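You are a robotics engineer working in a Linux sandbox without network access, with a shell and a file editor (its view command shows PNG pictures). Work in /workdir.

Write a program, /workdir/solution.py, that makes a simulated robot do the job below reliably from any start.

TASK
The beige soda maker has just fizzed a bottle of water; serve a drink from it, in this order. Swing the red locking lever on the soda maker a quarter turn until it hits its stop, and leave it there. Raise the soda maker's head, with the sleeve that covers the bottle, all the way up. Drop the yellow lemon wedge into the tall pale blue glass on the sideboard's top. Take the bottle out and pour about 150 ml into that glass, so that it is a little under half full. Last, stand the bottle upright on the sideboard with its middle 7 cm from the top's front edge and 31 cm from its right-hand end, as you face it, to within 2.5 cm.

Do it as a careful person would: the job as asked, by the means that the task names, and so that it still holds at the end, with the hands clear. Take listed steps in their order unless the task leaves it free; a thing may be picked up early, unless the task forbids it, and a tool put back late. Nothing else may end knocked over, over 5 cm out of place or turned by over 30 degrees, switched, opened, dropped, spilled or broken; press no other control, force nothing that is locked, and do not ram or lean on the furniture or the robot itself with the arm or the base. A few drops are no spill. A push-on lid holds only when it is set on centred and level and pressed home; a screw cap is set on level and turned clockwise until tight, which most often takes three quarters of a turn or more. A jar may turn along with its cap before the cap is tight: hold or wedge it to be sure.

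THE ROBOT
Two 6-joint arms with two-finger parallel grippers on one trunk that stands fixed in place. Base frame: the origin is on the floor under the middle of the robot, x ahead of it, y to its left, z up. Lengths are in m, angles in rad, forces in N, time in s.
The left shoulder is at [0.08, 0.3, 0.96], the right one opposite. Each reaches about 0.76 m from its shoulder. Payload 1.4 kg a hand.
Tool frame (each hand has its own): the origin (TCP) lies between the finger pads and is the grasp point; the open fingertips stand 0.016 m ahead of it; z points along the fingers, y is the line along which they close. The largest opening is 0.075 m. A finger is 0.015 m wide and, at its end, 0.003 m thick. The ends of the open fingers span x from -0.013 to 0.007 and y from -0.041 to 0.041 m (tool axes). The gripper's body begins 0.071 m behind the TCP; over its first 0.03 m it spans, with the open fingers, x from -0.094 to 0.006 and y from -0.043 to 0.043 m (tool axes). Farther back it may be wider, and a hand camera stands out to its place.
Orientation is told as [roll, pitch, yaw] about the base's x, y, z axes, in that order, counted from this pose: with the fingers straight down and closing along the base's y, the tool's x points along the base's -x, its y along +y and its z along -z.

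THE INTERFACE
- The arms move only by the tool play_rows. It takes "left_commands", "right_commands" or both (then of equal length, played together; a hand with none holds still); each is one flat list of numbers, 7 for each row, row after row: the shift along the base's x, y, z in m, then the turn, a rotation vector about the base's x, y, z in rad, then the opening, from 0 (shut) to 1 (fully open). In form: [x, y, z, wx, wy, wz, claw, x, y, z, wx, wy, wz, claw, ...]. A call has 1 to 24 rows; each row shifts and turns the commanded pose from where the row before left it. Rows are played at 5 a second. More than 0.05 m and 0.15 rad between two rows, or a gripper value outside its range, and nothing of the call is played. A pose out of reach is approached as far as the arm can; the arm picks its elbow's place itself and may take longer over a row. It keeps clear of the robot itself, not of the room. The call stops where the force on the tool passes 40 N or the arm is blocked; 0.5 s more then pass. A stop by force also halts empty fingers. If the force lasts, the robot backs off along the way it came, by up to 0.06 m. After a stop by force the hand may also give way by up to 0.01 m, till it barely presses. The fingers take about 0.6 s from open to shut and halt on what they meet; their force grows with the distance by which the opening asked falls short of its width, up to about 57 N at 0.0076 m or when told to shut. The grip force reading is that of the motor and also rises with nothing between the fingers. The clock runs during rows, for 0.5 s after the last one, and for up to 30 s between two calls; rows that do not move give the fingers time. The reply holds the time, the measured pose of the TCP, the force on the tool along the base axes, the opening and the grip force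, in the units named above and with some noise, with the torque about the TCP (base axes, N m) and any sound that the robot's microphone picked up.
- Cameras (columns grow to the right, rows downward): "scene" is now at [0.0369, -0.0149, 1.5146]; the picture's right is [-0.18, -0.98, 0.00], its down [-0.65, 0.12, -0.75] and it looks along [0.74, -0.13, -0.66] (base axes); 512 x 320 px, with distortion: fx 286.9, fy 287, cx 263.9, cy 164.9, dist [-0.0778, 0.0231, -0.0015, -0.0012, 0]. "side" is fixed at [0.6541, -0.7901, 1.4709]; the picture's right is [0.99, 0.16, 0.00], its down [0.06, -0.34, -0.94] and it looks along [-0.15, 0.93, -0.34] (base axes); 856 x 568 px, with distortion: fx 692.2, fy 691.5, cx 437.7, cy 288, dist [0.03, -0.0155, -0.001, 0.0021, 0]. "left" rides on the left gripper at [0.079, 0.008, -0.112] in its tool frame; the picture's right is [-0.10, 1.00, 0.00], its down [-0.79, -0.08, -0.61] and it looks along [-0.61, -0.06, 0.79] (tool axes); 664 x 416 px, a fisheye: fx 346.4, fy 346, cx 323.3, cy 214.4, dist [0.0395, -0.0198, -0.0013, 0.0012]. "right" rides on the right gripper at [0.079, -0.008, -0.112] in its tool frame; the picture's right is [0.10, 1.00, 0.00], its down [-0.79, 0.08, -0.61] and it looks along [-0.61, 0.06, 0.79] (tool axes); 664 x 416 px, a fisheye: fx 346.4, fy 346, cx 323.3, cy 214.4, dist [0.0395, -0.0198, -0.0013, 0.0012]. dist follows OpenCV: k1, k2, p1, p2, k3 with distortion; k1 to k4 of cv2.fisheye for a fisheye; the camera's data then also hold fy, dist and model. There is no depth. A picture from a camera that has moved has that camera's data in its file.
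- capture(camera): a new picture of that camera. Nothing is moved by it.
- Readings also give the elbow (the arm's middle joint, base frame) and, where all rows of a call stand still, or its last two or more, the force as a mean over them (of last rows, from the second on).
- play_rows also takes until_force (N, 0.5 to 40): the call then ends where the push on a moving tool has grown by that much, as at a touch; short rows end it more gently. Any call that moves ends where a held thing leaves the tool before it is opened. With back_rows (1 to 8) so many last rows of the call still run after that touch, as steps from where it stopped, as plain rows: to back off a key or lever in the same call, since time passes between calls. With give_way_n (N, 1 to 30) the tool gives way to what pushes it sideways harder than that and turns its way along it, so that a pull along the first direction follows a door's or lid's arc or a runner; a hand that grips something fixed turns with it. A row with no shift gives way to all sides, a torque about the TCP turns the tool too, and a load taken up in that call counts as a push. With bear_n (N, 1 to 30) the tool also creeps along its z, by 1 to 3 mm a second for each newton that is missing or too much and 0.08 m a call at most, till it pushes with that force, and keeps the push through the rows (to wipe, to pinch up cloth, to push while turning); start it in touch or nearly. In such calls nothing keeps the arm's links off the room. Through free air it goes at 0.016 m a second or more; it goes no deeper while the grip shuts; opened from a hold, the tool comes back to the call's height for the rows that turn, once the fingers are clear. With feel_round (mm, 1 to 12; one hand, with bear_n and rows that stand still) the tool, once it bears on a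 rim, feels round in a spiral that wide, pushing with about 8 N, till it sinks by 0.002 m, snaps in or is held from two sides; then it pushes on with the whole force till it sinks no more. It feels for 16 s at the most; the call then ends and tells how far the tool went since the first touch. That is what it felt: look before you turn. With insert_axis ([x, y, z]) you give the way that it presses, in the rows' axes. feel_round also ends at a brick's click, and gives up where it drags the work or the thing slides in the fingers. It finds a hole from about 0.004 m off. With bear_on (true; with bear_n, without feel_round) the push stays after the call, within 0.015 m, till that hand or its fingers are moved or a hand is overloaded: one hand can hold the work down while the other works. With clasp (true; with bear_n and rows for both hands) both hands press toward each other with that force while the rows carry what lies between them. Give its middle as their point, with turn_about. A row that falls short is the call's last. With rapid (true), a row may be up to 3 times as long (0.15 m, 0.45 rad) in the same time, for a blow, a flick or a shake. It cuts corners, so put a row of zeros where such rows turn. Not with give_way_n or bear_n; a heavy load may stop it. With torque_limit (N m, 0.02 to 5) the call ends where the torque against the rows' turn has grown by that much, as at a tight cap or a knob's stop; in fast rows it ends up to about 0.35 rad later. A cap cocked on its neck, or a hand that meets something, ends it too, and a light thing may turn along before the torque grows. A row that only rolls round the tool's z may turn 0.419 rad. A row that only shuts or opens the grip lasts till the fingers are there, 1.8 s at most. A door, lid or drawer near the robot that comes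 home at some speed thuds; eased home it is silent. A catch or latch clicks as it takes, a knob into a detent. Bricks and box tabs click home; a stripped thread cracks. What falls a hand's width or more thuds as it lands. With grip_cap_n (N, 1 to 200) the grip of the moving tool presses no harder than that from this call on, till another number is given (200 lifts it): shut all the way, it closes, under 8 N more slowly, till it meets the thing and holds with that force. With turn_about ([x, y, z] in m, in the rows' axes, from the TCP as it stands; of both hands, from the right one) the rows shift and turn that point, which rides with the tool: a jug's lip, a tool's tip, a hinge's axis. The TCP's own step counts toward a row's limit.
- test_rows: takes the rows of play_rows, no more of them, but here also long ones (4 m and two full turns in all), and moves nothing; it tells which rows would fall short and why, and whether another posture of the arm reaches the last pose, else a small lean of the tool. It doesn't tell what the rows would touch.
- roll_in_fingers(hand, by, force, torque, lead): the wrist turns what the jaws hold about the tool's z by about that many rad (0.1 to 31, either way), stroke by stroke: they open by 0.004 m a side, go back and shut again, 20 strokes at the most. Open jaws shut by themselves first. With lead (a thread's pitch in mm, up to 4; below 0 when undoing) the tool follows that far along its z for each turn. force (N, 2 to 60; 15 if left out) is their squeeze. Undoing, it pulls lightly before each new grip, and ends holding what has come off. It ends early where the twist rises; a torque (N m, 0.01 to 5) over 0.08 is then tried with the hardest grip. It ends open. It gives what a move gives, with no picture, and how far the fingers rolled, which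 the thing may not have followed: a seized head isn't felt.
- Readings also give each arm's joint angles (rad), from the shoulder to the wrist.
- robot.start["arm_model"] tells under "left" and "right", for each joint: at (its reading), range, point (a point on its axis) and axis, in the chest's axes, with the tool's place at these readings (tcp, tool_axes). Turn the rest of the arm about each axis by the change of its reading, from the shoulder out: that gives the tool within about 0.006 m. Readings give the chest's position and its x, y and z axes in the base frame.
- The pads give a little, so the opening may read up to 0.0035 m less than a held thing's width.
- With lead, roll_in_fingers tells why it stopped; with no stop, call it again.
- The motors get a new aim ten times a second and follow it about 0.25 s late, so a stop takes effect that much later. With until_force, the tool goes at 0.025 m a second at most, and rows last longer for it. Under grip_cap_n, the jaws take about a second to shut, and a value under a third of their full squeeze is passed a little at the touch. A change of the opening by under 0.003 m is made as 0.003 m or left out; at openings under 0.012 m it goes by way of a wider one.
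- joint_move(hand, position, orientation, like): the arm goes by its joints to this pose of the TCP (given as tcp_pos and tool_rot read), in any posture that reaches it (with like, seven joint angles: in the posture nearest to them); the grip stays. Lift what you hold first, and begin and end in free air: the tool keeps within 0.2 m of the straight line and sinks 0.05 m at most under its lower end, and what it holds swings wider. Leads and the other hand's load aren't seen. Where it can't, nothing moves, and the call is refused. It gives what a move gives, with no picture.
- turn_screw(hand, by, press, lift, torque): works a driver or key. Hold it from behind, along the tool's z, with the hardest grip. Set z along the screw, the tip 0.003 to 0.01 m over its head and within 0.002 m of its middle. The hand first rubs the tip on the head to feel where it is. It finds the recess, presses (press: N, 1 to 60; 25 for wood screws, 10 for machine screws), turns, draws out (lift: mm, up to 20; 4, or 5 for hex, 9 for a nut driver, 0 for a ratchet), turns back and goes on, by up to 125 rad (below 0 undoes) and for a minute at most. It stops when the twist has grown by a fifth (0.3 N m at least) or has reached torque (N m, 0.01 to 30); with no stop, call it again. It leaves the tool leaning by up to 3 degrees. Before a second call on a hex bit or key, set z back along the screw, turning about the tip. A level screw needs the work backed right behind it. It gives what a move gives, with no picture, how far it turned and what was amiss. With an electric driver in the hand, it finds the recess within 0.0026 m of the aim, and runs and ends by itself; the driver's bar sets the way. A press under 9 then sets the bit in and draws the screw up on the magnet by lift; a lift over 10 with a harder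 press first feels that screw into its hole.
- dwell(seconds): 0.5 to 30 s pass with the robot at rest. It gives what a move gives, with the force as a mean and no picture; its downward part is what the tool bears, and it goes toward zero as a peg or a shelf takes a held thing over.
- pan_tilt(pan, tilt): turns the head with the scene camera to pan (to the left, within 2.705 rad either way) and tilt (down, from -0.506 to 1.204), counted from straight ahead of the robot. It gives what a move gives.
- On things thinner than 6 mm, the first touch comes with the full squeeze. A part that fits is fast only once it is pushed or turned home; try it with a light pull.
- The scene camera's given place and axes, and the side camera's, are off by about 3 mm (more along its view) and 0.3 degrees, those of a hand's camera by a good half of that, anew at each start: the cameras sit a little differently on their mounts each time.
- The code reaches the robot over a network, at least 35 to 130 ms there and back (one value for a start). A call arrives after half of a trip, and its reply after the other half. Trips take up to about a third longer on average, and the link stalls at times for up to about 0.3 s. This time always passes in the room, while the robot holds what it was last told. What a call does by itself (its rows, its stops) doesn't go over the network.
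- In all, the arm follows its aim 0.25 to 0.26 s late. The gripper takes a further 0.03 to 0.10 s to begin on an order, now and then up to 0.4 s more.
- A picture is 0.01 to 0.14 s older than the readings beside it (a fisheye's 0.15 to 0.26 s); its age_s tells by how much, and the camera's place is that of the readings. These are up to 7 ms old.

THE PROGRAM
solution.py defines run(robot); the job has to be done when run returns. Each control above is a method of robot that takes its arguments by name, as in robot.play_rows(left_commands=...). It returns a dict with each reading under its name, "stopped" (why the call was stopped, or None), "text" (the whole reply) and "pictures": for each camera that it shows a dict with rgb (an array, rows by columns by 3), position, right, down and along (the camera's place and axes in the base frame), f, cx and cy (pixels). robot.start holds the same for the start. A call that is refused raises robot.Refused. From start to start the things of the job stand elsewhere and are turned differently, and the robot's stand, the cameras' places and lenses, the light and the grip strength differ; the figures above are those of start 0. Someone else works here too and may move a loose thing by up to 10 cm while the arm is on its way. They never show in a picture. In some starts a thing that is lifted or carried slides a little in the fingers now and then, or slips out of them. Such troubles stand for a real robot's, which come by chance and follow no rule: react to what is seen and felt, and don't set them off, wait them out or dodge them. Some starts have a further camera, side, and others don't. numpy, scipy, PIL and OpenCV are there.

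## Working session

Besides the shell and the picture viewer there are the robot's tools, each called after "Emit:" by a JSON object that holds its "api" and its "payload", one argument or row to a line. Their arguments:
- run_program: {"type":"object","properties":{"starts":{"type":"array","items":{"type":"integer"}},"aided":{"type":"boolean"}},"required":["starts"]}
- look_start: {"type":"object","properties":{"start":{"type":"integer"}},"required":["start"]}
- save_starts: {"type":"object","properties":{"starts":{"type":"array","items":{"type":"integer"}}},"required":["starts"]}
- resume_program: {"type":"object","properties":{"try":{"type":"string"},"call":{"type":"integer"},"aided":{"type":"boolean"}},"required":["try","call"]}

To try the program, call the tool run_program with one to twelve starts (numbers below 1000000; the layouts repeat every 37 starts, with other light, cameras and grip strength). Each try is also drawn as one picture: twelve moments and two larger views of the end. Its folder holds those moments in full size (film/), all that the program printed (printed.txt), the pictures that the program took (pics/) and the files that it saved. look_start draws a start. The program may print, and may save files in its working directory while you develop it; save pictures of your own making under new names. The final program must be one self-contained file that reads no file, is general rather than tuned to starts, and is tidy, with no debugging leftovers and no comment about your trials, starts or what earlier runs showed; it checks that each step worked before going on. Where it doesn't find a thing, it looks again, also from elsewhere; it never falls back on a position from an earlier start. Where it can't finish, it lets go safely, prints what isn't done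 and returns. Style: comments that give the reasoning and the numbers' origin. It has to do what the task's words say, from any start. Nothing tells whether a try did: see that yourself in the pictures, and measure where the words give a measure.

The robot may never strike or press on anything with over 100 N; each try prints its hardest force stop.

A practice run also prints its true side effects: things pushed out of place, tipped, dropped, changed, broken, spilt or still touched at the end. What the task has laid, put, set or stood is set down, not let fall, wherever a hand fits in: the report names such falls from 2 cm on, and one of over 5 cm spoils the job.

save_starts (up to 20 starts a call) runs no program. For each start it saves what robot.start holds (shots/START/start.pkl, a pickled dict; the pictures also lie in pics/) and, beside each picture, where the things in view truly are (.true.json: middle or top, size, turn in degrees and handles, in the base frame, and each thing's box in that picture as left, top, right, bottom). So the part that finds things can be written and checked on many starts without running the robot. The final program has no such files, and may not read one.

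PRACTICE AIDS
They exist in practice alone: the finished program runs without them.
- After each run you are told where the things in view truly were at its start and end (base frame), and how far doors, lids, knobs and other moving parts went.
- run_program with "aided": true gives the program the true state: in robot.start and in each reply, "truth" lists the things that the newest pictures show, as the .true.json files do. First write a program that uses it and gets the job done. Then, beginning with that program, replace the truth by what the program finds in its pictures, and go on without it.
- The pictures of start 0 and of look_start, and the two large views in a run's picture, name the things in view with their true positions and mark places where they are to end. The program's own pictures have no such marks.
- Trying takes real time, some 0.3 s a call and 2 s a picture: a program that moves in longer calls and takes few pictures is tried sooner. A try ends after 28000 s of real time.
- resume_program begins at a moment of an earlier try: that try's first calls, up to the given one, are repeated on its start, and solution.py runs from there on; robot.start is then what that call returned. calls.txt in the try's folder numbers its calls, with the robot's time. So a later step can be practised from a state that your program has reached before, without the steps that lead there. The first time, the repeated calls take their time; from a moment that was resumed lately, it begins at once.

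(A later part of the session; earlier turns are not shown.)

```bash
cd /workdir; cat src/60_maker.py src/70_lemon.py
```

```text
# ---------------------------------------------------------------- the lever
# A fingertip pushes the flag round. It takes about 0.05 N m.

QUARTER, LEVER_TORQUE = np.pi / 2, 0.05


def lever_stroke(arm, maker, R, gap, finger, radius, end, dip, cost):
    """The tip pushes the flag's long end away (radius above 0), or sweeps its short end aside (below 0).

    The tip's innermost corner keeps that radius, and its lowest one dips that far below the flag's top.
    None if another part of the finger would touch near the shaft."""
    skin = np.vstack([finger_points(gap, sign, np.arange(0.016, -0.04, -0.004), 4)
                      for sign in ((1, -1) if gap == 0 else (finger,))])
    tip, skin = skin[skin[:, 2] > 0.015] @ R.T, skin @ R.T
    height = tip[:, 2].min() + dip - 0.012
    skin = skin[np.abs(skin[:, 2] - height) < 0.013]
    angles = np.linspace(min(maker.lever, end - 0.2), end, 6)
    ways = np.sign(radius) * about(2, maker.yaw + angles)[:, :, 0]
    outward = np.cross(ways, UP)
    shift = abs(radius) - (tip @ outward.T).min(0)
    radii = skin @ outward.T + shift
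    ahead = np.where(np.abs(np.sign(radius) * radii - 0.006) < 0.026, skin @ ways.T, -1.0)  # beside the flag
    touch = np.average(radii, 0, np.exp((ahead - ahead.max(0)) / 0.001))
    if touch.min() < 0.7 * abs(radius):
        return None
    places = maker.place(PIVOT) - height * UP + shift[:, None] * outward - (ahead.max(0) + 0.004)[:, None] * ways
    places = [places[0] - 0.007 * ways[0], *places, places[-1] - 0.009 * ways[-1]]
    return Plan(arm, gap, [(p, R) for p in places], cost, rise=0.2, angles=angles, tip=tip.mean(0) @ R,
                pushes=LEVER_TORQUE / np.minimum(touch, 0.025)[:, None] * ways)


def lever_plans(work, tight):
    """Where the hand doesn't get all the way round the long end, the short end has to finish the turn."""
    maker, plans, step = work.maker, [], 1 if tight else 2
    pivot = maker.place(PIVOT)
    strokes = [(0.019, 90, 0.01, 0.0), (0.014, 90, 0.01, 0.25)]  # radius, end, dip and cost
    if maker.lever < deg(42):
        strokes += [(0.019, 62, 0.01, 0.5), (0.019, 52, 0.01, 0.6), (0.014, 52, 0.01, 0.75)]
        strokes += [(0.011, 48, 0.007, 1.1)] * tight
    else:
        strokes += [(-0.010, 90, 0.01, 0.1)] + [(-0.010, 90, 0.007, 0.35), (-0.013, 90, 0.007, 0.7)] * tight
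    for arm, off, pitch, roll in itertools.product(work.arms, deg(np.arange(-30, 41, 5 * step)),
                                                   deg(np.arange(0, 28, 4.5 * step)), deg(np.arange(-90, 91, 15 * step))):
        R = aim(bearing(arm.side, pivot) + off, pitch, roll)
        if arm.spare([(pivot - 0.045 * R[:, 2], R)])[0] > 0:
            awkward = 0.1 * abs(off) + 0.2 * pitch
            plans += [lever_stroke(arm, maker, R, gap, finger, radius, deg(end), dip, cost + awkward + gap)
                      for gap, finger in ((0, 1), (FULL_GAP, 1), (FULL_GAP, -1)) for radius, end, dip, cost in strokes]
    return [plan for plan in plans if plan]


def plan_lever(work):
    """At the end of the arms' reach, more postures are tried, and smaller holds on the flag."""
    blocks = work.blocks("lever")

    def room(plan):
        stroke, balls = plan.poses[1:-1], plan.arm.balls(plan.gap)
        least = plan.gaps(blocks, stroke).min()
        if least > 0:
            passing = [(plan.angles[k], [plan.backed(by, k) for by in (0, 0.015, 0.03)], balls) for k in (0, -1)]
            passing += [(angle, [pose], balls[balls[:, 2] < 0]) for angle, pose in zip(plan.angles, stroke)]
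            for angle, poses, own in passing:
                least = min(least, gaps_to(work.maker.changed(lever=angle).lever_blocks(), poses, own).min() + 0.004)
            least = min(least, plan.way_in(blocks), plan.way_in(blocks, -1))
        return least

    plan = work.choose(lever_plans(work, False), room, least_spare=0.012)
    return plan if plan and plan.cost < 1.2 else work.choose(lever_plans(work, True), room, least_spare=0.001)


def swing_lever(work):
    plan = plan_lever(work)
    if not plan:
        raise Trouble("no hand gets at the lever")
    work.approach(plan)
    arm, (_, *stroke, after), end = plan.arm, plan.poses, plan.angles[-1]
    arm.push_at, rows = plan.tip, []
    for (p, R), push in zip(stroke, plan.pushes):
        rows += arm.rows_through([(p, R)], 0.04, push)
    if end == QUARTER:  # a little farther and 1.5 N harder, to be sure of the stop
        rows += arm.rows_through([(p + 0.002 * unit(push), R)], 0.04, push + 1.5 * unit(push)) + [STILL] * 2
    arm.play(rows + arm.rows_through([(p, R)], 0.04, 0 * UP) + arm.rows_through([after], 0.04) + [STILL])
    arm.follow([plan.backed(0.07, -1)], 0.08, rest=1)
    angle, doubt = work.measure(arm, "lever", end)
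    work.maker.lever = QUARTER if end == QUARTER and is_at_stop(angle, doubt) else min(angle, deg(80))
    if work.maker.lever < end - deg(9):
        raise Trouble("the lever didn't go far enough")


def is_at_stop(angle, doubt):
    return angle > QUARTER - deg(3) - min(2 * doubt, deg(10))


# ---------------------------------------------------------------- the head
# It sticks at the bottom harder than the soft wrist can lift, and a harder pull would tip the maker.
# So the fingers first squeeze it up against the open latch. From there a finger under its tab lifts it.

LOOSE = 0.008  # from this lift on, it sticks no more


def plan_squeeze(work):
    """The upper finger has to lie over the latch, the lower under the head, and neither near the fizz button.

    They close upright: on a slant, they would drag the latch along, and the lever off its stop."""
    maker, plans = work.maker, []
    latch = maker.place([[a, PIVOT[1], LATCH_TOP] for a in (0.013, 0.02, 0.027)])
    underside = maker.place([[a, -0.031, HEAD_UNDERSIDE] for a in np.arange(-0.02, 0.04, 0.005)])
    tips = maker.place([[a, b, (LATCH_TOP + HEAD_UNDERSIDE) / 2] for a in np.arange(0.01, 0.055, 0.003)
                        for b in np.arange(-0.044, -0.015, 0.002)])
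    button = post(maker.place([0.005, 0, 0]), 0.022, 1.15, 1.2)  # with the way that it rises
    near = [button, maker.lever_blocks()[0], post(maker.origin, 0.0233, 1.08, 1.13), *maker.body_blocks()[1:]]
    fingers = np.vstack([finger_points(gap, sign, [0.016, 0.002, -0.012, -0.03], 3)
                         for gap in (FULL_GAP, 0.056) for sign in (1, -1)])
    for yaw, roll in itertools.product(deg(np.arange(-10, 91, 5)), (QUARTER, -QUARTER)):
        R = aim(maker.yaw + yaw, 0, roll)
        P = tips - 0.016 * R[:, 2]
        hold = np.min([inside_finger((spots - P[:, None]) @ R).max(1) for spots in (latch, underside)], 0)
        margin = np.minimum(hold, distance_to(near, P[:, None] + fingers @ R.T).min(1) - 0.001)
        if margin.max() > 0:
            cost = np.exp(-margin.max() / 0.004)
            plans += [Plan(arm, FULL_GAP, [(P[margin.argmax()], R)], cost, margin=margin.max()) for arm in work.arms]
    blocks = work.blocks()
    return work.choose(plans, lambda plan: plan.way_in(blocks), wanted=0.003)


def squeeze_head(work):
    plan = plan_squeeze(work)
    if not plan:
        raise Trouble("no hand gets at the maker's head")
    work.approach(plan)
    arm, (p, R) = plan.arm, plan.poses[0]
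    # The jaws stop at 0.058 m while it sticks, and at the head's own 0.042 m once it has come loose.
    for force in (28, 40, 55):
        arm.set_gap(0, grip_cap_n=force)
        arm.play([STILL] * 4)
        if arm.gap() < 0.052:
            break
    lift = float(np.clip(0.056 - arm.gap(), 0, 0.015))
    # Should the upper finger rub on the latch as it lets go, then the way that keeps the lever at its stop.
    p = p + lift / 2 * UP - 0.008 * heading(work.maker.yaw + QUARTER)
    arm.follow([(p, R)], 0.05)
    arm.let_go(FULL_GAP)
    arm.follow([backed((p, R), 0.07)], 0.07, rest=1)
    work.maker.lift = lift
    work.maker.lift = work.measure(arm, "lift", lift)[0]
    if work.maker.lift < LOOSE:
        raise Trouble("the maker's head didn't come loose")
    with contextlib.suppress(Trouble):  # from here the flag may be hard to make out
        angle, doubt = work.measure(arm, "lever", QUARTER)
        if not is_at_stop(angle, doubt):
            work.maker.lever = min(angle, deg(80))


def plan_lift(work):
    """With the hand on its side, the lower fingertip goes under the tab."""
    maker, plans = work.maker, []
    for arm, yaw, pitch, roll in itertools.product(work.arms, deg(np.arange(-40, 41, 10)), deg([0, 10]), deg([90, -90])):
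        R = aim(maker.yaw + yaw, pitch, roll)
        tip = np.array([-0.003, -np.sign(R[2, 1]) * FULL_GAP / 2, 0.016])
        poses = [(maker.place([-0.056 - 0.006 * abs(np.sin(yaw)), 0, TAB_UNDERSIDE + lift]) - R @ tip, R)
                 for lift in (maker.lift - 0.011, maker.lift, HEAD_TRAVEL)]
        plans.append(Plan(arm, FULL_GAP, poses, 0.4 * yaw ** 2 + 0.3 * pitch, tip=tip))
    low, high = work.blocks(), work.blocks("head")
    return work.choose(plans, lambda plan: min(plan.way_in(low), plan.gaps(high, between(*plan.poses[1:], 0.035)).min()),
                       wanted=0.003, least_spare=0.012)


def lift_head(work):
    plan = plan_lift(work)
    if not plan:
        raise Trouble("no hand gets under the maker's tab")
    work.approach(plan)
    arm, (_, under, (top, R)) = plan.arm, plan.poses
    arm.push_at, arm.heard = plan.tip - [0, 0, 0.008], ""
    # The push bends the arm by some 0.14 m. It is built up and taken off within one call, since the
    # robot would take the arm for blocked. Once moving, the head runs some 0.02 m ahead of the hand.
    end = max(top[2] - 0.02, under[0][2] + 0.005) * UP + top * [1, 1, 0]
    rows = arm.rows_through([under], 0.2, work.lift_force * UP) + arm.rows_through([(end, R)], 0.06) + [STILL] * 2
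    work.lift_force += 1.2  # for the next go, should this one fall short
    arm.play(rows + arm.rows_through([(end - 0.01 * UP, R)], 0.2, 0 * UP) + [STILL])
    p = arm.meant()[0] - max(arm.miss()[0][2], 0) * UP
    work.maker.lift = HEAD_TRAVEL if "click" in arm.heard else work.maker.lift + max(p[2] - under[0][2], 0)
    arm.follow([(p, R), backed((p, R), 0.09)], 0.08, rest=1)
    work.maker.lift = work.measure(arm, "lift", work.maker.lift, FAR_OFF)[0]
    if work.maker.lift < HEAD_TRAVEL - 0.005:
        raise Trouble("the maker's head didn't go all the way up")
    work.maker.lift = HEAD_TRAVEL
    work.look_round()


# ---------------------------------------------------------------- the lemon wedge

WEDGE_LENGTH, WEDGE_WIDTH = 0.044, 0.014
PINCH = np.array([0.0, 0.0, 0.011])  # where the wedge's middle is held, in the tool frame
GENTLE = 5                           # N: soft food keeps a dent from 7 N on


def wedge_balls(way):
    """The held wedge, lying along that direction of the tool frame."""
    return np.array([[*(PINCH + t * way), WEDGE_WIDTH / 2 + 0.001] for t in (-0.016, 0, 0.016)])


def pinching(spot, R, width):
    """The pose at which fingers that are this far apart touch the top on either side of the spot."""
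    lowest = min((finger_points(width, sign) @ R[2]).min() for sign in (1, -1))
    return (spot - R @ PINCH) * [1, 1, 0] + (TOP - lowest) * UP, R


def pick_plans(arm, lemon):
    """The fingers close level, across the wedge or, less surely, on its ends."""
    plans, lengthwise = [], heading(lemon.yaw)
    for off, pitch, roll in itertools.product(deg(np.arange(-50, 51, 10)), deg([-85, -70, -55, -42, -30]),
                                              deg(np.arange(-90, 91, 15))):
        R = aim(bearing(arm.side, lemon.origin) + off, pitch, roll)
        slope, askew = np.arcsin(abs(R[2, 1])), np.arcsin(min(abs(level(R[:, 1]) @ lengthwise), 1))
        if slope < deg(25) and not deg(25) < askew < deg(80):
            by_ends = askew > 1
            width = WEDGE_LENGTH if by_ends else WEDGE_WIDTH
            cost = 2 * slope ** 2 + 0.1 * abs(off) + 0.15 * abs(pitch + deg(55)) + 0.05 * abs(roll)
            cost += 0.6 + 8 * (askew - np.pi / 2) ** 2 if by_ends else 2 * askew ** 2
            p, _ = pinching(lemon.origin, R, width)
            plans.append(Plan(arm, min(width + 0.04, FULL_GAP), [(p, R), (p + 0.035 * UP, R)], cost, width=width,
                              way=np.array([0, 1.0, 0]) if by_ends else unit(lengthwise @ R * [1, 0, 1])))
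    return plans


def room_to_pick(work, plan):
    (p, R), hover = plan.poses
    balls = plan.arm.balls(plan.gap)
    over_top = gaps_to(work.blocks("bottle", "base", "glass"), [(p, R)], balls[balls[:, 2] < -0.03])[0]
    return min(over_top - 0.004, plan.gaps(work.blocks("top"), [(p, R), hover, backed(hover, 0.06)]).min() - 0.004)


def plan_drop(work, arm, wedge):
    """The wedge hangs over the glass's middle, as upright as may be, with it and the fingers just above the rim."""
    plans = []
    for off, pitch in itertools.product(deg(np.arange(-30, 31, 10)), deg(np.arange(-70, -9, 10))):
        R = aim(bearing(arm.side, work.glass) + off, pitch)
        lowest = min((wedge[:, :3] @ R[2] - wedge[:, 3]).min(), (finger_points(0.04, 1) @ R[2]).min())
        p = work.glass - R @ PINCH * [1, 1, 0] + (RIM + 0.01 - lowest) * UP
        lying = np.linalg.norm((R @ (wedge[-1, :3] - wedge[0, :3]))[:2])
        plans.append(Plan(arm, 0.04, [(p, R)], 0.2 * abs(off) + 6 * lying + 0.3 * abs(pitch + deg(30))))
    blocks = work.blocks()
    return work.choose(plans, lambda plan: plan.gaps(blocks, [plan.poses[0], backed(plan.poses[0], 0.05)]).min())


def plan_pick(work, lemon):
    """A hand that also reaches the glass comes first, since another has to pass the wedge on."""
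    plans = []
    for arm in work.arms:
        drop = plan_drop(work, arm, wedge_balls(np.array([0.7, 0, 0.7])))
        for plan in pick_plans(arm, lemon):
            plan.cost += drop.cost if drop else 2.5
            plans.append(plan)
    return work.choose(plans, lambda plan: room_to_pick(work, plan), wanted=0.01)


def lemon_on_top(work, view):
    def may_lie_at(spot):
        # Seen through the glass, a wedge in it seems to lie behind it.
        return work.is_free(spot[None])[0] and not view.cover(work.glass + GLASS["clear glass"], 2)[
            tuple(np.clip(view.pixel(spot), 0, [view.width - 1, view.height - 1]).astype(int)[::-1])]

    return find_lemon(view, may_lie_at)


def touch_down(arm, pose):
    """Lower the fingertips until the top holds them back, which shows as a lag behind their goal."""
    for depth in (0.008, 0.015, 0.022):
        arm.follow([(pose[0] - depth * UP, pose[1])], 0.05, rest=1)
        lag = -arm.miss()[0][2]
        if lag > 0.004:
            return pose[0] - (depth - lag) * UP, pose[1]
    raise Trouble("the fingers don't meet the top")


def sight_lemon(arm, spot, leeway):
    """The wedge's place as this hand sees it. Looking at a slant, it tells its bearing better than its distance."""
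    view = arm.look()
    seen = find_lemon(view, lambda there: np.linalg.norm((there - spot)[:2]) < 0.15)
    if seen:
        ahead, steep = level(spot - view.eye), -unit(spot + LEMON_Z * UP - view.eye)[2]
        shift = seen.origin - spot
        shift -= (1 - steep) * (shift @ ahead) * ahead
        if np.linalg.norm(shift) < leeway:
            return spot + shift
    raise Trouble("the lemon wedge isn't where it was seen")


def face_maker(work, arm, near, gap):
    """Pointing down, a hand's camera sees too little of the maker. So it looks at that first, from close by."""
    toward = work.maker.place([0.05, 0, 0]) - near
    plans = [Plan(arm, gap, [(near + up * UP - back * level(toward), aim(yaw, deg(-30)))],
                  wrap(yaw - azimuth(toward)) ** 2 + 2 * (up + back))
             for yaw in bearing(arm.side, near) + deg(np.arange(-50, 51, 10))
             for up in (0.04, 0.08, 0.13) for back in (0.03, 0.07, 0.12)]
    blocks = work.blocks()
    plan = best_plan(plans, lambda plan: plan.gaps(blocks).min() - 0.03, 0.01)
    if plan:
        work.travel(arm, plan.poses[0], gap)
        work.fix(arm, FAR_OFF)


def pick_lemon(work):
    lemon = work.look_for("the lemon wedge", lambda view: lemon_on_top(work, view))
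    plan = work.plan = work.pick = plan_pick(work, lemon)
    if not plan:
        raise Trouble("no hand gets at the lemon wedge")
    arm, (p, R) = plan.arm, plan.poses[0]
    start = backed((p + 0.06 * UP, R), 0.05)
    face_maker(work, arm, start[0], plan.gap)
    work.travel(arm, start, plan.gap)
    spot = sight_lemon(arm, lemon.origin, 0.03)
    arm.follow([(pinching(spot, R, plan.width)[0] + 0.03 * UP, R)], 0.08)
    arm.trim(0.002)
    p, _ = touch_down(arm, pinching(sight_lemon(arm, spot, 0.015), R, plan.width))
    sink = (plan.gap - plan.width) / 2 * abs(R[2, 1])  # on a slope, the lower finger rises as it closes
    arm.follow([(p - (0.002 + sink) * UP, R)], 0.05)
    arm.set_gap(0, grip_cap_n=GENTLE)
    arm.play([STILL] * 2)
    if abs(arm.gap() - plan.width) > 0.009 or arm.gap() < 0.007:
        arm.let_go(plan.gap)
    else:
        arm.holds, arm.load = "wedge", wedge_balls(plan.way)
    arm.follow([(p + 0.07 * UP, R)], 0.08, rest=1)
    if not arm.holds or arm.has_lost_it():
        raise Trouble("the fingers missed the lemon wedge")


def plan_handover(work, arm):
    """A place to lay the wedge where the other hand gets it, pointing the way that hand comes."""
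    pick, other, plans = work.pick, work.other(arm), []
    for a, b, turned in itertools.product((0.04, 0.08, 0.12), np.arange(0.1, 0.7, 0.04), deg(np.arange(-90, 91, 15))):
        spot, R = work.top.place([a, b, 0]), about(2, turned) @ pick.poses[0][1]
        toward = bearing(other.side, spot)
        spare = other.spare([pinching(spot, aim(toward, deg(-50)), WEDGE_WIDTH)])[0]
        cost = np.exp(-max(spare, 0) / 0.03) + np.sin(azimuth(R @ pick.way) - toward) ** 2 + 0.1 * abs(turned)
        p, _ = pinching(spot, R, pick.width)
        if spare > 0.01 and distance_to(work.blocks("top"), spot + LEMON_Z * UP) > 0.06:
            plans.append(Plan(arm, pick.gap, [(p, R), (p + 0.06 * UP, R)], cost))
    return work.choose(plans, lambda plan: room_to_pick(work, plan), wanted=0.01)


def lay_lemon_down(work, plan):
    arm, (p, R) = plan.arm, plan.poses[0]
    work.plan = plan
    work.travel(arm, (p + 0.06 * UP, R))
    arm.follow([(p + 0.025 * UP, R)], 0.08)
    arm.trim(0.002)
    p, R = touch_down(arm, (p, R))
    arm.follow([(p, R)], 0.05)
    arm.let_go(plan.gap)
    arm.follow([(p + 0.07 * UP, R)], 0.08)
    work.park(arm)


def drop_lemon(work, plan):
    """Correct the hand by the glass from a little short of it, then open the fingers over it."""
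    arm, (p, R) = plan.arm, plan.poses[0]
    work.plan, ahead = plan, level(R[:, 2])
    looks = [Plan(arm, 0.02, [(work.glass - back * ahead + (RIM + up) * UP, aim(azimuth(ahead), deg(pitch)))],
                  abs(up - 0.05) + abs(back - 0.09) + 0.005 * abs(pitch + 35))
             for back in (0.09, 0.12, 0.15) for up in (0.05, 0.07, 0.09) for pitch in (-45, -35, -25)]
    blocks = work.blocks()
    look = best_plan(looks, lambda look: look.gaps(blocks).min() - 0.025, 0.01)
    if not look:
        raise Trouble("the hand can't look at the glass")
    work.travel(arm, look.poses[0])
    work.fix_by_glass(arm)
    arm.follow([(p + 0.015 * UP - 0.04 * ahead, R)], 0.1, rest=1)
    work.fix_by_glass(arm, NEARLY_RIGHT)
    arm.follow([(p + 0.01 * UP, R)], 0.05)
    arm.trim(0.003)
    arm.follow([(p, R)], 0.05, rest=1)
    if arm.has_lost_it():
        raise Trouble("the lemon wedge slipped out")
    arm.let_go(arm.gap() + 0.025)
    arm.follow([(p + 0.03 * UP - 0.08 * ahead, R)], 0.1)
    work.park(arm)


def serve_lemon(work):
    if not work.holder("wedge"):
        pick_lemon(work)
    arm = work.holder("wedge")
    plan = plan_drop(work, arm, arm.load)
    if not plan:
        plan = plan_handover(work, arm)
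        if not plan:
            raise Trouble("the lemon wedge can't be brought to the glass")
        return lay_lemon_down(work, plan)
    drop_lemon(work, plan)
    empty = work.glass_floor
    work.locate_glass()
    if np.subtract(*np.percentile(work.glass_floor - empty, [85, 15])) < 0.1:
        try:
            work.look_for("the lemon wedge", lambda view: lemon_on_top(work, view))
        except Trouble:
            print("The lemon wedge was let go over the glass, but is to be seen neither in it nor beside it.")
        else:
            raise Trouble("the lemon wedge fell beside the glass")
    work.lemon_served = True
```

```bash
cd /workdir; cat src/80_bottle.py src/90_run.py; echo "LAST=2" > dev/extra.py; ./build.sh dev/harness.py
```

```text
# ---------------------------------------------------------------- the bottle
# Its body is wider than the jaws open, so it is held by the neck, with the fingers pointing a little up.

GRIP_PITCH = deg(8)
MOUTH = np.array([-0.009, 0.0, 0.009])  # its mouth in the tool frame, with the fingers just above its cone
WANTED = 150.0                          # ml
GOAL = [0.07, 0.31, TOP]                # from the top's front edge and from its right-hand end
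# While it tilts (degrees): how far its mouth is short of the glass's middle and above the rim, and the hand's turn.
# Turned round the neck, the lower finger slopes down to the glass, so that no water runs back along it.
# From about 25 degrees on, the bottle's weight would swivel it in the fingers.
POUR_PATH = np.array([[0, 0.12, 0.13, 0], [30, 0.07, 0.12, 0], [55, 0.03, 0.10, 6], [72, 0.018, 0.07, 15],
                      [79, 0.014, 0.05, 15], [83, 0.013, 0.045, 15]])


class Grip:
    """How the bottle sits in the hand: its mouth shifted by x[:3] in the tool frame, and swivelled by x[3]."""

    def __init__(self, x=np.zeros(4)):
        self.slid, self.mouth = x[0], MOUTH + x[:3]
        self.axes = aim(0, GRIP_PITCH - x[3])  # the tool's, while the bottle is upright

    def place(self, points):
        """Points of the bottle, from its foot, in the tool frame."""
        return self.mouth + (points - BOTTLE_H * UP) @ self.axes

    def balls(self):
        heights, radii = np.array([0.03, 0.06, 0.09, 0.12, 0.15, 0.185, 0.215]), [0.042] * 5 + [0.028, 0.018]
        return np.c_[self.place(heights[:, None] * UP), radii]

    def standing(self, foot, yaw):
        """The hand's pose with the bottle upright on that spot."""
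        R = about(2, yaw) @ self.axes
        return foot + BOTTLE_H * UP - R @ self.mouth, R

    def pouring(self, glass, yaw, hand, tilt):
        """The hand's pose when it has rolled to its left (hand 1) or right."""
        out = heading(yaw + hand * QUARTER)
        short, high, turned = (np.interp(np.degrees(tilt), POUR_PATH[:, 0], POUR_PATH[:, k]) for k in (1, 2, 3))
        R = turn(tilt * np.cross(UP, out)) @ about(2, yaw + hand * deg(turned)) @ self.axes
        return glass - short * out + (RIM + high) * UP - R @ self.mouth, R


def sight_grip(work, arm):
    """See how the bottle sits now, since it may slide. The neck leaves it some 0.017 m to do so."""
    view, (p, R) = arm.look(), arm.pose()

    def shape(x):
        return {name: p + Grip(x).place(solid) @ R.T for name, solid in {**BOTTLE, **NECK}.items()}

    guesses = np.array([[slid, 0, 0, swivel] for slid in (0, 0.006, 0.012, 0.018) for swivel in (0, -0.08, 0.08)])
    fit = max((settle(view, shape, guess, guess * [1, 0, 0, 0], np.array([0.01, 0.002, 0.001, 0.05]), (5, 3, 1.8, 1.1))
               for guess in guesses), key=lambda fit: fit.score)
    if fit.score > GOOD_FIT - 0.2:  # from this close, the clear bottle's edges are faint
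        work.grip = Grip(fit.x)
        arm.load = work.grip.balls()


def weight(work):
    return 0.0098 * (work.fill + 60) * UP  # the empty bottle weighs about 60 g


def room_with_bottle(work, arm, poses, blocks):
    return clearance(arm.side, poses, np.vstack([hand_balls(arm.side, 0.035), work.grip.balls()]), blocks).min()


def plan_pour(work, arm):
    plans = []
    for off, hand in itertools.product(deg(np.arange(-50, 51, 10)), (1, -1)):
        yaw = bearing(arm.side, work.glass) + off
        poses = [work.grip.pouring(work.glass, yaw, hand, tilt) for tilt in deg([0, 15, 30, 45, 60, 75, 92])]
        plans.append(Plan(arm, 0.035, poses, 0.3 * abs(off), yaw=yaw, hand=hand))
    blocks, glass = work.blocks("bottle", "glass", "top"), [post(work.glass, GLASS_R, TOP, RIM)]
    return work.choose(plans, lambda plan: min(room_with_bottle(work, arm, plan.poses, blocks) - 0.01,
                                               room_with_bottle(work, arm, plan.poses[:4], glass)),
                       wanted=0.012, least_spare=0.015)


def plan_stand(work, arm, foot):
    plans = [Plan(arm, FULL_GAP, [work.grip.standing(foot + up * UP, yaw) for up in (0, 0.04)], 0.3 * abs(off),
                  foot=foot, yaw=yaw)
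             for off in deg(np.arange(-50, 51, 10)) for yaw in [bearing(arm.side, foot) + off]]
    blocks = work.blocks("bottle", "top")
    return work.choose(plans, lambda plan: min(
        room_with_bottle(work, arm, plan.poses, blocks),
        plan.gaps(blocks, [backed(plan.poses[0], by) for by in (0, 0.05, 0.1)]).min()), wanted=0.01, least_spare=0.012)


def plan_take(work):
    """Under the nozzle it has 0.007 m to rise, so it slides out first. A hand that can also pour comes first."""
    foot, inside, plans = work.bottle, work.bottle_is_inside(), []
    for arm in work.arms:
        then = plan_stand(work, arm, work.top.place(GOAL)) if is_poured(work) else plan_pour(work, arm)
        for off, out in itertools.product(deg(np.arange(-50, 51, 10)), deg(np.arange(-45, 46, 15)) if inside else [0]):
            yaw, back = bearing(arm.side, foot) + off, -heading(work.maker.yaw + out)
            steps = [0.035 * back, 0.12 * back + 0.02 * UP] if inside else [0.01 * UP, 0.035 * UP]
            poses = [work.grip.standing(foot + step, yaw) for step in [0 * UP] + steps]
            cost = (then.cost if then else 2.5) + 0.3 * abs(off) + 0.15 * abs(wrap(work.maker.yaw + out - yaw)) * inside
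            plans.append(Plan(arm, FULL_GAP, poses, cost))
    blocks, above = work.blocks("bottle", "base", "top", "head"), work.maker.head_blocks()

    def room(plan):
        way_in, way_out = [backed(plan.poses[0], by) for by in (0, 0.03, 0.06, 0.1)], along(plan.poses, 0.02)
        return min(plan.gaps(blocks + above, way_in).min(), room_with_bottle(work, plan.arm, way_out, blocks),
                   gaps_to(above, way_out, hand_balls(plan.arm.side, 0.035)).min())

    return work.choose(plans, room, wanted=0.008, least_spare=0.012)


def take_bottle(work):
    work.grip = Grip()
    plan = plan_take(work)
    if not plan:
        raise Trouble("no hand gets at the bottle")
    arm, heavy = plan.arm, weight(work)
    work.approach(plan)
    arm.set_gap(0, grip_cap_n=200)
    if not -0.004 < arm.gap() - 2 * NECK_R < 0.008:  # a little low, the fingers meet the cone
        raise Trouble("the fingers missed the bottle's neck")
    # The soft arm is told to bear the weight, and somewhat more against its own friction.
    arm.holds, arm.load, arm.push_at = "bottle", work.grip.balls(), work.grip.place(0.08 * UP)
    arm.goal, work.bottle = arm.read(), None
    offset, rows = arm.meant()[0] - plan.poses[0][0], []
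    for (p, R), speed, share in zip(plan.poses, (0.03, 0.04, 0.08), (0.89, 1.07, 1.22)):
        rows += arm.rows_through([(p + offset, R)], speed, share * heavy)
    arm.play(rows)


def tilt_to(work, plan, tilt, push=None):
    plan.arm.carry([work.grip.pouring(work.glass, plan.yaw, plan.hand, tilt)], push)


def watch_glass(work, arm):
    """The ml in the glass, or None if no water shows. The same picture keeps the bottle's mouth over the glass."""
    view, solids = arm.look(), moved(GLASS, work.glass)
    fit = seek(view, lambda x: as_seen(solids, view.eye, x), np.zeros((1, 6)), np.repeat([0.003, 0.012], 3), 16, 2)
    if fit.score < GOOD_FIT - 0.06:  # the stream and the water hide some of its edges
        raise Trouble("the glass went out of sight")
    arm.learn(view, fit.x)
    return water_in(view, work.glass)


def let_run(work, plan, tilt, onset, most):
    """Tilt on until the water in the glass, with what is still to come, makes the amount. Returns the last tilt.

    By the bottle's shape, a degree lets out some 33 ml, over about 2.5 s. The tilt is known only to a degree
    or so, so it grows slowly, and what is seen in the glass tells when to stop."""
    then, before, waited = 0.0, None, 0
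    for _ in range(25):
        tilt_to(work, plan, tilt)
        ml, now = watch_glass(work, plan.arm), plan.arm.readings["time_s"]
        if ml:
            work.poured, rate = ml, np.clip((ml - before) / (now - then), 0, 30) if before else 15
            if ml + 12 + 0.5 * rate > WANTED:  # some 12 ml follow while the bottle tilts back
                break
            if ml + 2.5 * rate < WANTED:
                tilt += deg(0.6)
        elif tilt < most:
            tilt = min(tilt + deg(1.5 if tilt < onset else 0.7), most)
        elif (waited := waited + 1) > 2:
            break
        then, before = now, ml
    return tilt


def pour(work, plan):
    arm, full = plan.arm, work.fill + work.poured
    onset, most = tilt_that_leaves(work.fill) + deg(0.5), tilt_that_leaves(full - WANTED) + deg(2)
    steps = [tilt for tilt in deg([30, 55]) if tilt < onset - deg(20)]
    try:
        for tilt in steps + [onset - deg(14)]:
            tilt_to(work, plan, tilt)
        work.fix_by_glass(arm)
        sight_grip(work, arm)
        if needs_new_grip(work, 0.009):
            raise Trouble("the bottle slid in the fingers")
        tilt_to(work, plan, onset - deg(7))
        arm.trim(0.005, 2)
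        tilt = onset - deg(2)
        # Each round ends with a look at still water. If none shows yet, the bottle tilts less than the hand.
        for further in deg([0, 2, 4, 6]):
            tilt = let_run(work, plan, tilt, onset, most + further)
            tilt_to(work, plan, tilt - deg(8))
            arm.robot.dwell(seconds=0.7)
            work.poured = watch_glass(work, arm) or work.poured
            if work.poured > WANTED - 15:
                break
            tilt -= deg(0.3)
    finally:
        work.fill = full - work.poured
        if not arm.has_lost_it():
            for tilt in steps[::-1] + [0]:
                tilt_to(work, plan, tilt, 1.25 * weight(work))
    if not is_poured(work):
        raise Trouble("too little water shows in the glass")


def stand_bottle(work, plan):
    arm, work.plan = plan.arm, plan
    work.travel(arm, plan.poses[1])
    work.fix(arm, FAR_OFF)
    sight_grip(work, arm)
    p, R = work.grip.standing(plan.foot, plan.yaw)
    arm.carry([(p + 0.018 * UP, R)])
    arm.trim(0.006, 2)
    work.fix(arm)
    # With the push taken off, the bottle's own weight sets it down. With nothing under it, it sinks by 0.02 m.
    down, bearing_it = (p - 0.002 * UP, R), arm.push
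    arm.play([row for push in (bearing_it, 1.5 * UP, -0.5 * UP) for row in arm.rows_through([down], 0.04, push)]
             + [STILL])
    if arm.miss()[0][2] > 0.011:
        arm.carry([plan.poses[1]], bearing_it)
        raise Trouble("the bottle doesn't meet the top")
    p, R = arm.pose()
    work.bottle = (p + R @ work.grip.place(0 * UP)) * [1, 1, 0] + TOP * UP
    arm.let_go(FULL_GAP)
    arm.follow([(p - 0.1 * level(R[:, 2]) + 0.02 * UP, R)], 0.1, push=0 * UP)
    work.park(arm)
    work.locate_bottle()


def plan_stand_aside(work, arm, for_other=True):
    """A place to stand the bottle for the while, apart from where it is to end, and in reach of the other hand."""
    spots = [work.top.place([a, b, TOP]) for a in (0.06, 0.09, 0.12) for b in np.arange(0.08, 0.7, 0.03)]
    blocks, hands, pairs = work.blocks("top"), [arm, work.other(arm) if for_other else arm], []
    for foot in spots:
        if np.linalg.norm(foot - work.top.place(GOAL)) > 0.055 and distance_to(blocks, foot + 0.01 * UP) > 0.06:
            pairs.append([plan_stand(work, hand, foot) for hand in hands])
    return min(filter(all, pairs), key=lambda pair: pair[0].cost + pair[1].cost, default=[None])[0]


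def is_poured(work):
    return work.poured > WANTED - 25


def needs_new_grip(work, leeway):
    """Held by little more than its lip, it may break out when tilted. If it keeps sliding, that is risked."""
    work.slides += work.grip.slid > leeway
    return work.grip.slid > leeway and work.slides < 4


def pour_drink(work):
    if not work.holder("bottle"):
        take_bottle(work)
    arm = work.holder("bottle")
    plan = work.plan = plan_pour(work, arm)
    if plan:
        work.travel(arm, plan.poses[0])
        sight_grip(work, arm)
        if not needs_new_grip(work, 0.006):
            return pour(work, plan)
    aside = plan_stand_aside(work, arm, for_other=not plan)
    if not aside:
        raise Trouble("the bottle can't be brought to the glass")
    stand_bottle(work, aside)


def is_in_place(work):
    """Of the 0.025 m allowed, 0.009 m are kept back for the errors in seeing the bottle and the top's corner."""
    return work.bottle is not None and np.linalg.norm(work.bottle - work.top.place(GOAL)) < 0.016


def put_bottle_in_place(work):
    if not work.holder("bottle"):
        take_bottle(work)
    arm = work.holder("bottle")
    plan = plan_stand(work, arm, work.top.place(GOAL)) or plan_stand_aside(work, arm)
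    if not plan:
        raise Trouble("the bottle can't be brought to its place")
    stand_bottle(work, plan)


# ---------------------------------------------------------------- the job

Step = collections.namedtuple("Step", "name is_done attempt goes vital", defaults=[True])
STEPS = [Step("swing the lever to its stop", lambda work: work.maker.lever == QUARTER or work.maker.lift >= LOOSE,
              swing_lever, 8),
         Step("loosen the maker's head", lambda work: work.maker.lift >= LOOSE, squeeze_head, 4),
         Step("raise the maker's head", lambda work: work.maker.lift == HEAD_TRAVEL, lift_head, 4),
         Step("leave the lever at its stop", lambda work: work.maker.lever == QUARTER, swing_lever, 2, vital=False),
         Step("drop the lemon wedge into the glass", lambda work: work.lemon_served, serve_lemon, 7),
         Step("pour the drink", is_poured, pour_drink, 8),
         Step("stand the bottle in its place", is_in_place, put_bottle_in_place, 5)]


def steps_left(work):
    return [step for step in STEPS if work.maker is None or not step.is_done(work)]


def work_through(work):
    """Always go at the first step that isn't done. Only one that the others don't depend on may be given up."""
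    goes, reason = collections.Counter(), "it didn't work"
    while steps := [step for step in steps_left(work) if step.vital or goes[step] < step.goes]:
        step, work.plan = steps[0], None
        if goes[step] == step.goes:
            raise Trouble(reason)
        goes[step] += 1
        try:
            step.attempt(work)
            work.failed = []
        except Trouble as trouble:
            reason = str(trouble)
            work.failed += [work.plan] if work.plan else []
            with contextlib.suppress(Trouble):  # the next go, with what is known so far, may still work
                work.back_off()
                work.look_round()


def clear_hands(work):
    """Set down what a hand still holds, and take both hands away."""
    work.failed = []
    with contextlib.suppress(Trouble):
        if work.holder("wedge"):
            lay_lemon_down(work, work.pick)
        if arm := work.holder("bottle"):
            plan = plan_stand(work, arm, work.top.place(GOAL)) or plan_stand_aside(work, arm, for_other=False)
            if plan:
                stand_bottle(work, plan)
    with contextlib.suppress(Trouble):
        work.park(*work.arms)


def run(robot):
    work = Workplace(robot)
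    try:
        work.survey()
        work_through(work)
    except Trouble as trouble:
        print(f"Given up, because {trouble}.")
    clear_hands(work)
    for step in steps_left(work):
        print(f"Not done: {step.name}.")
built
```

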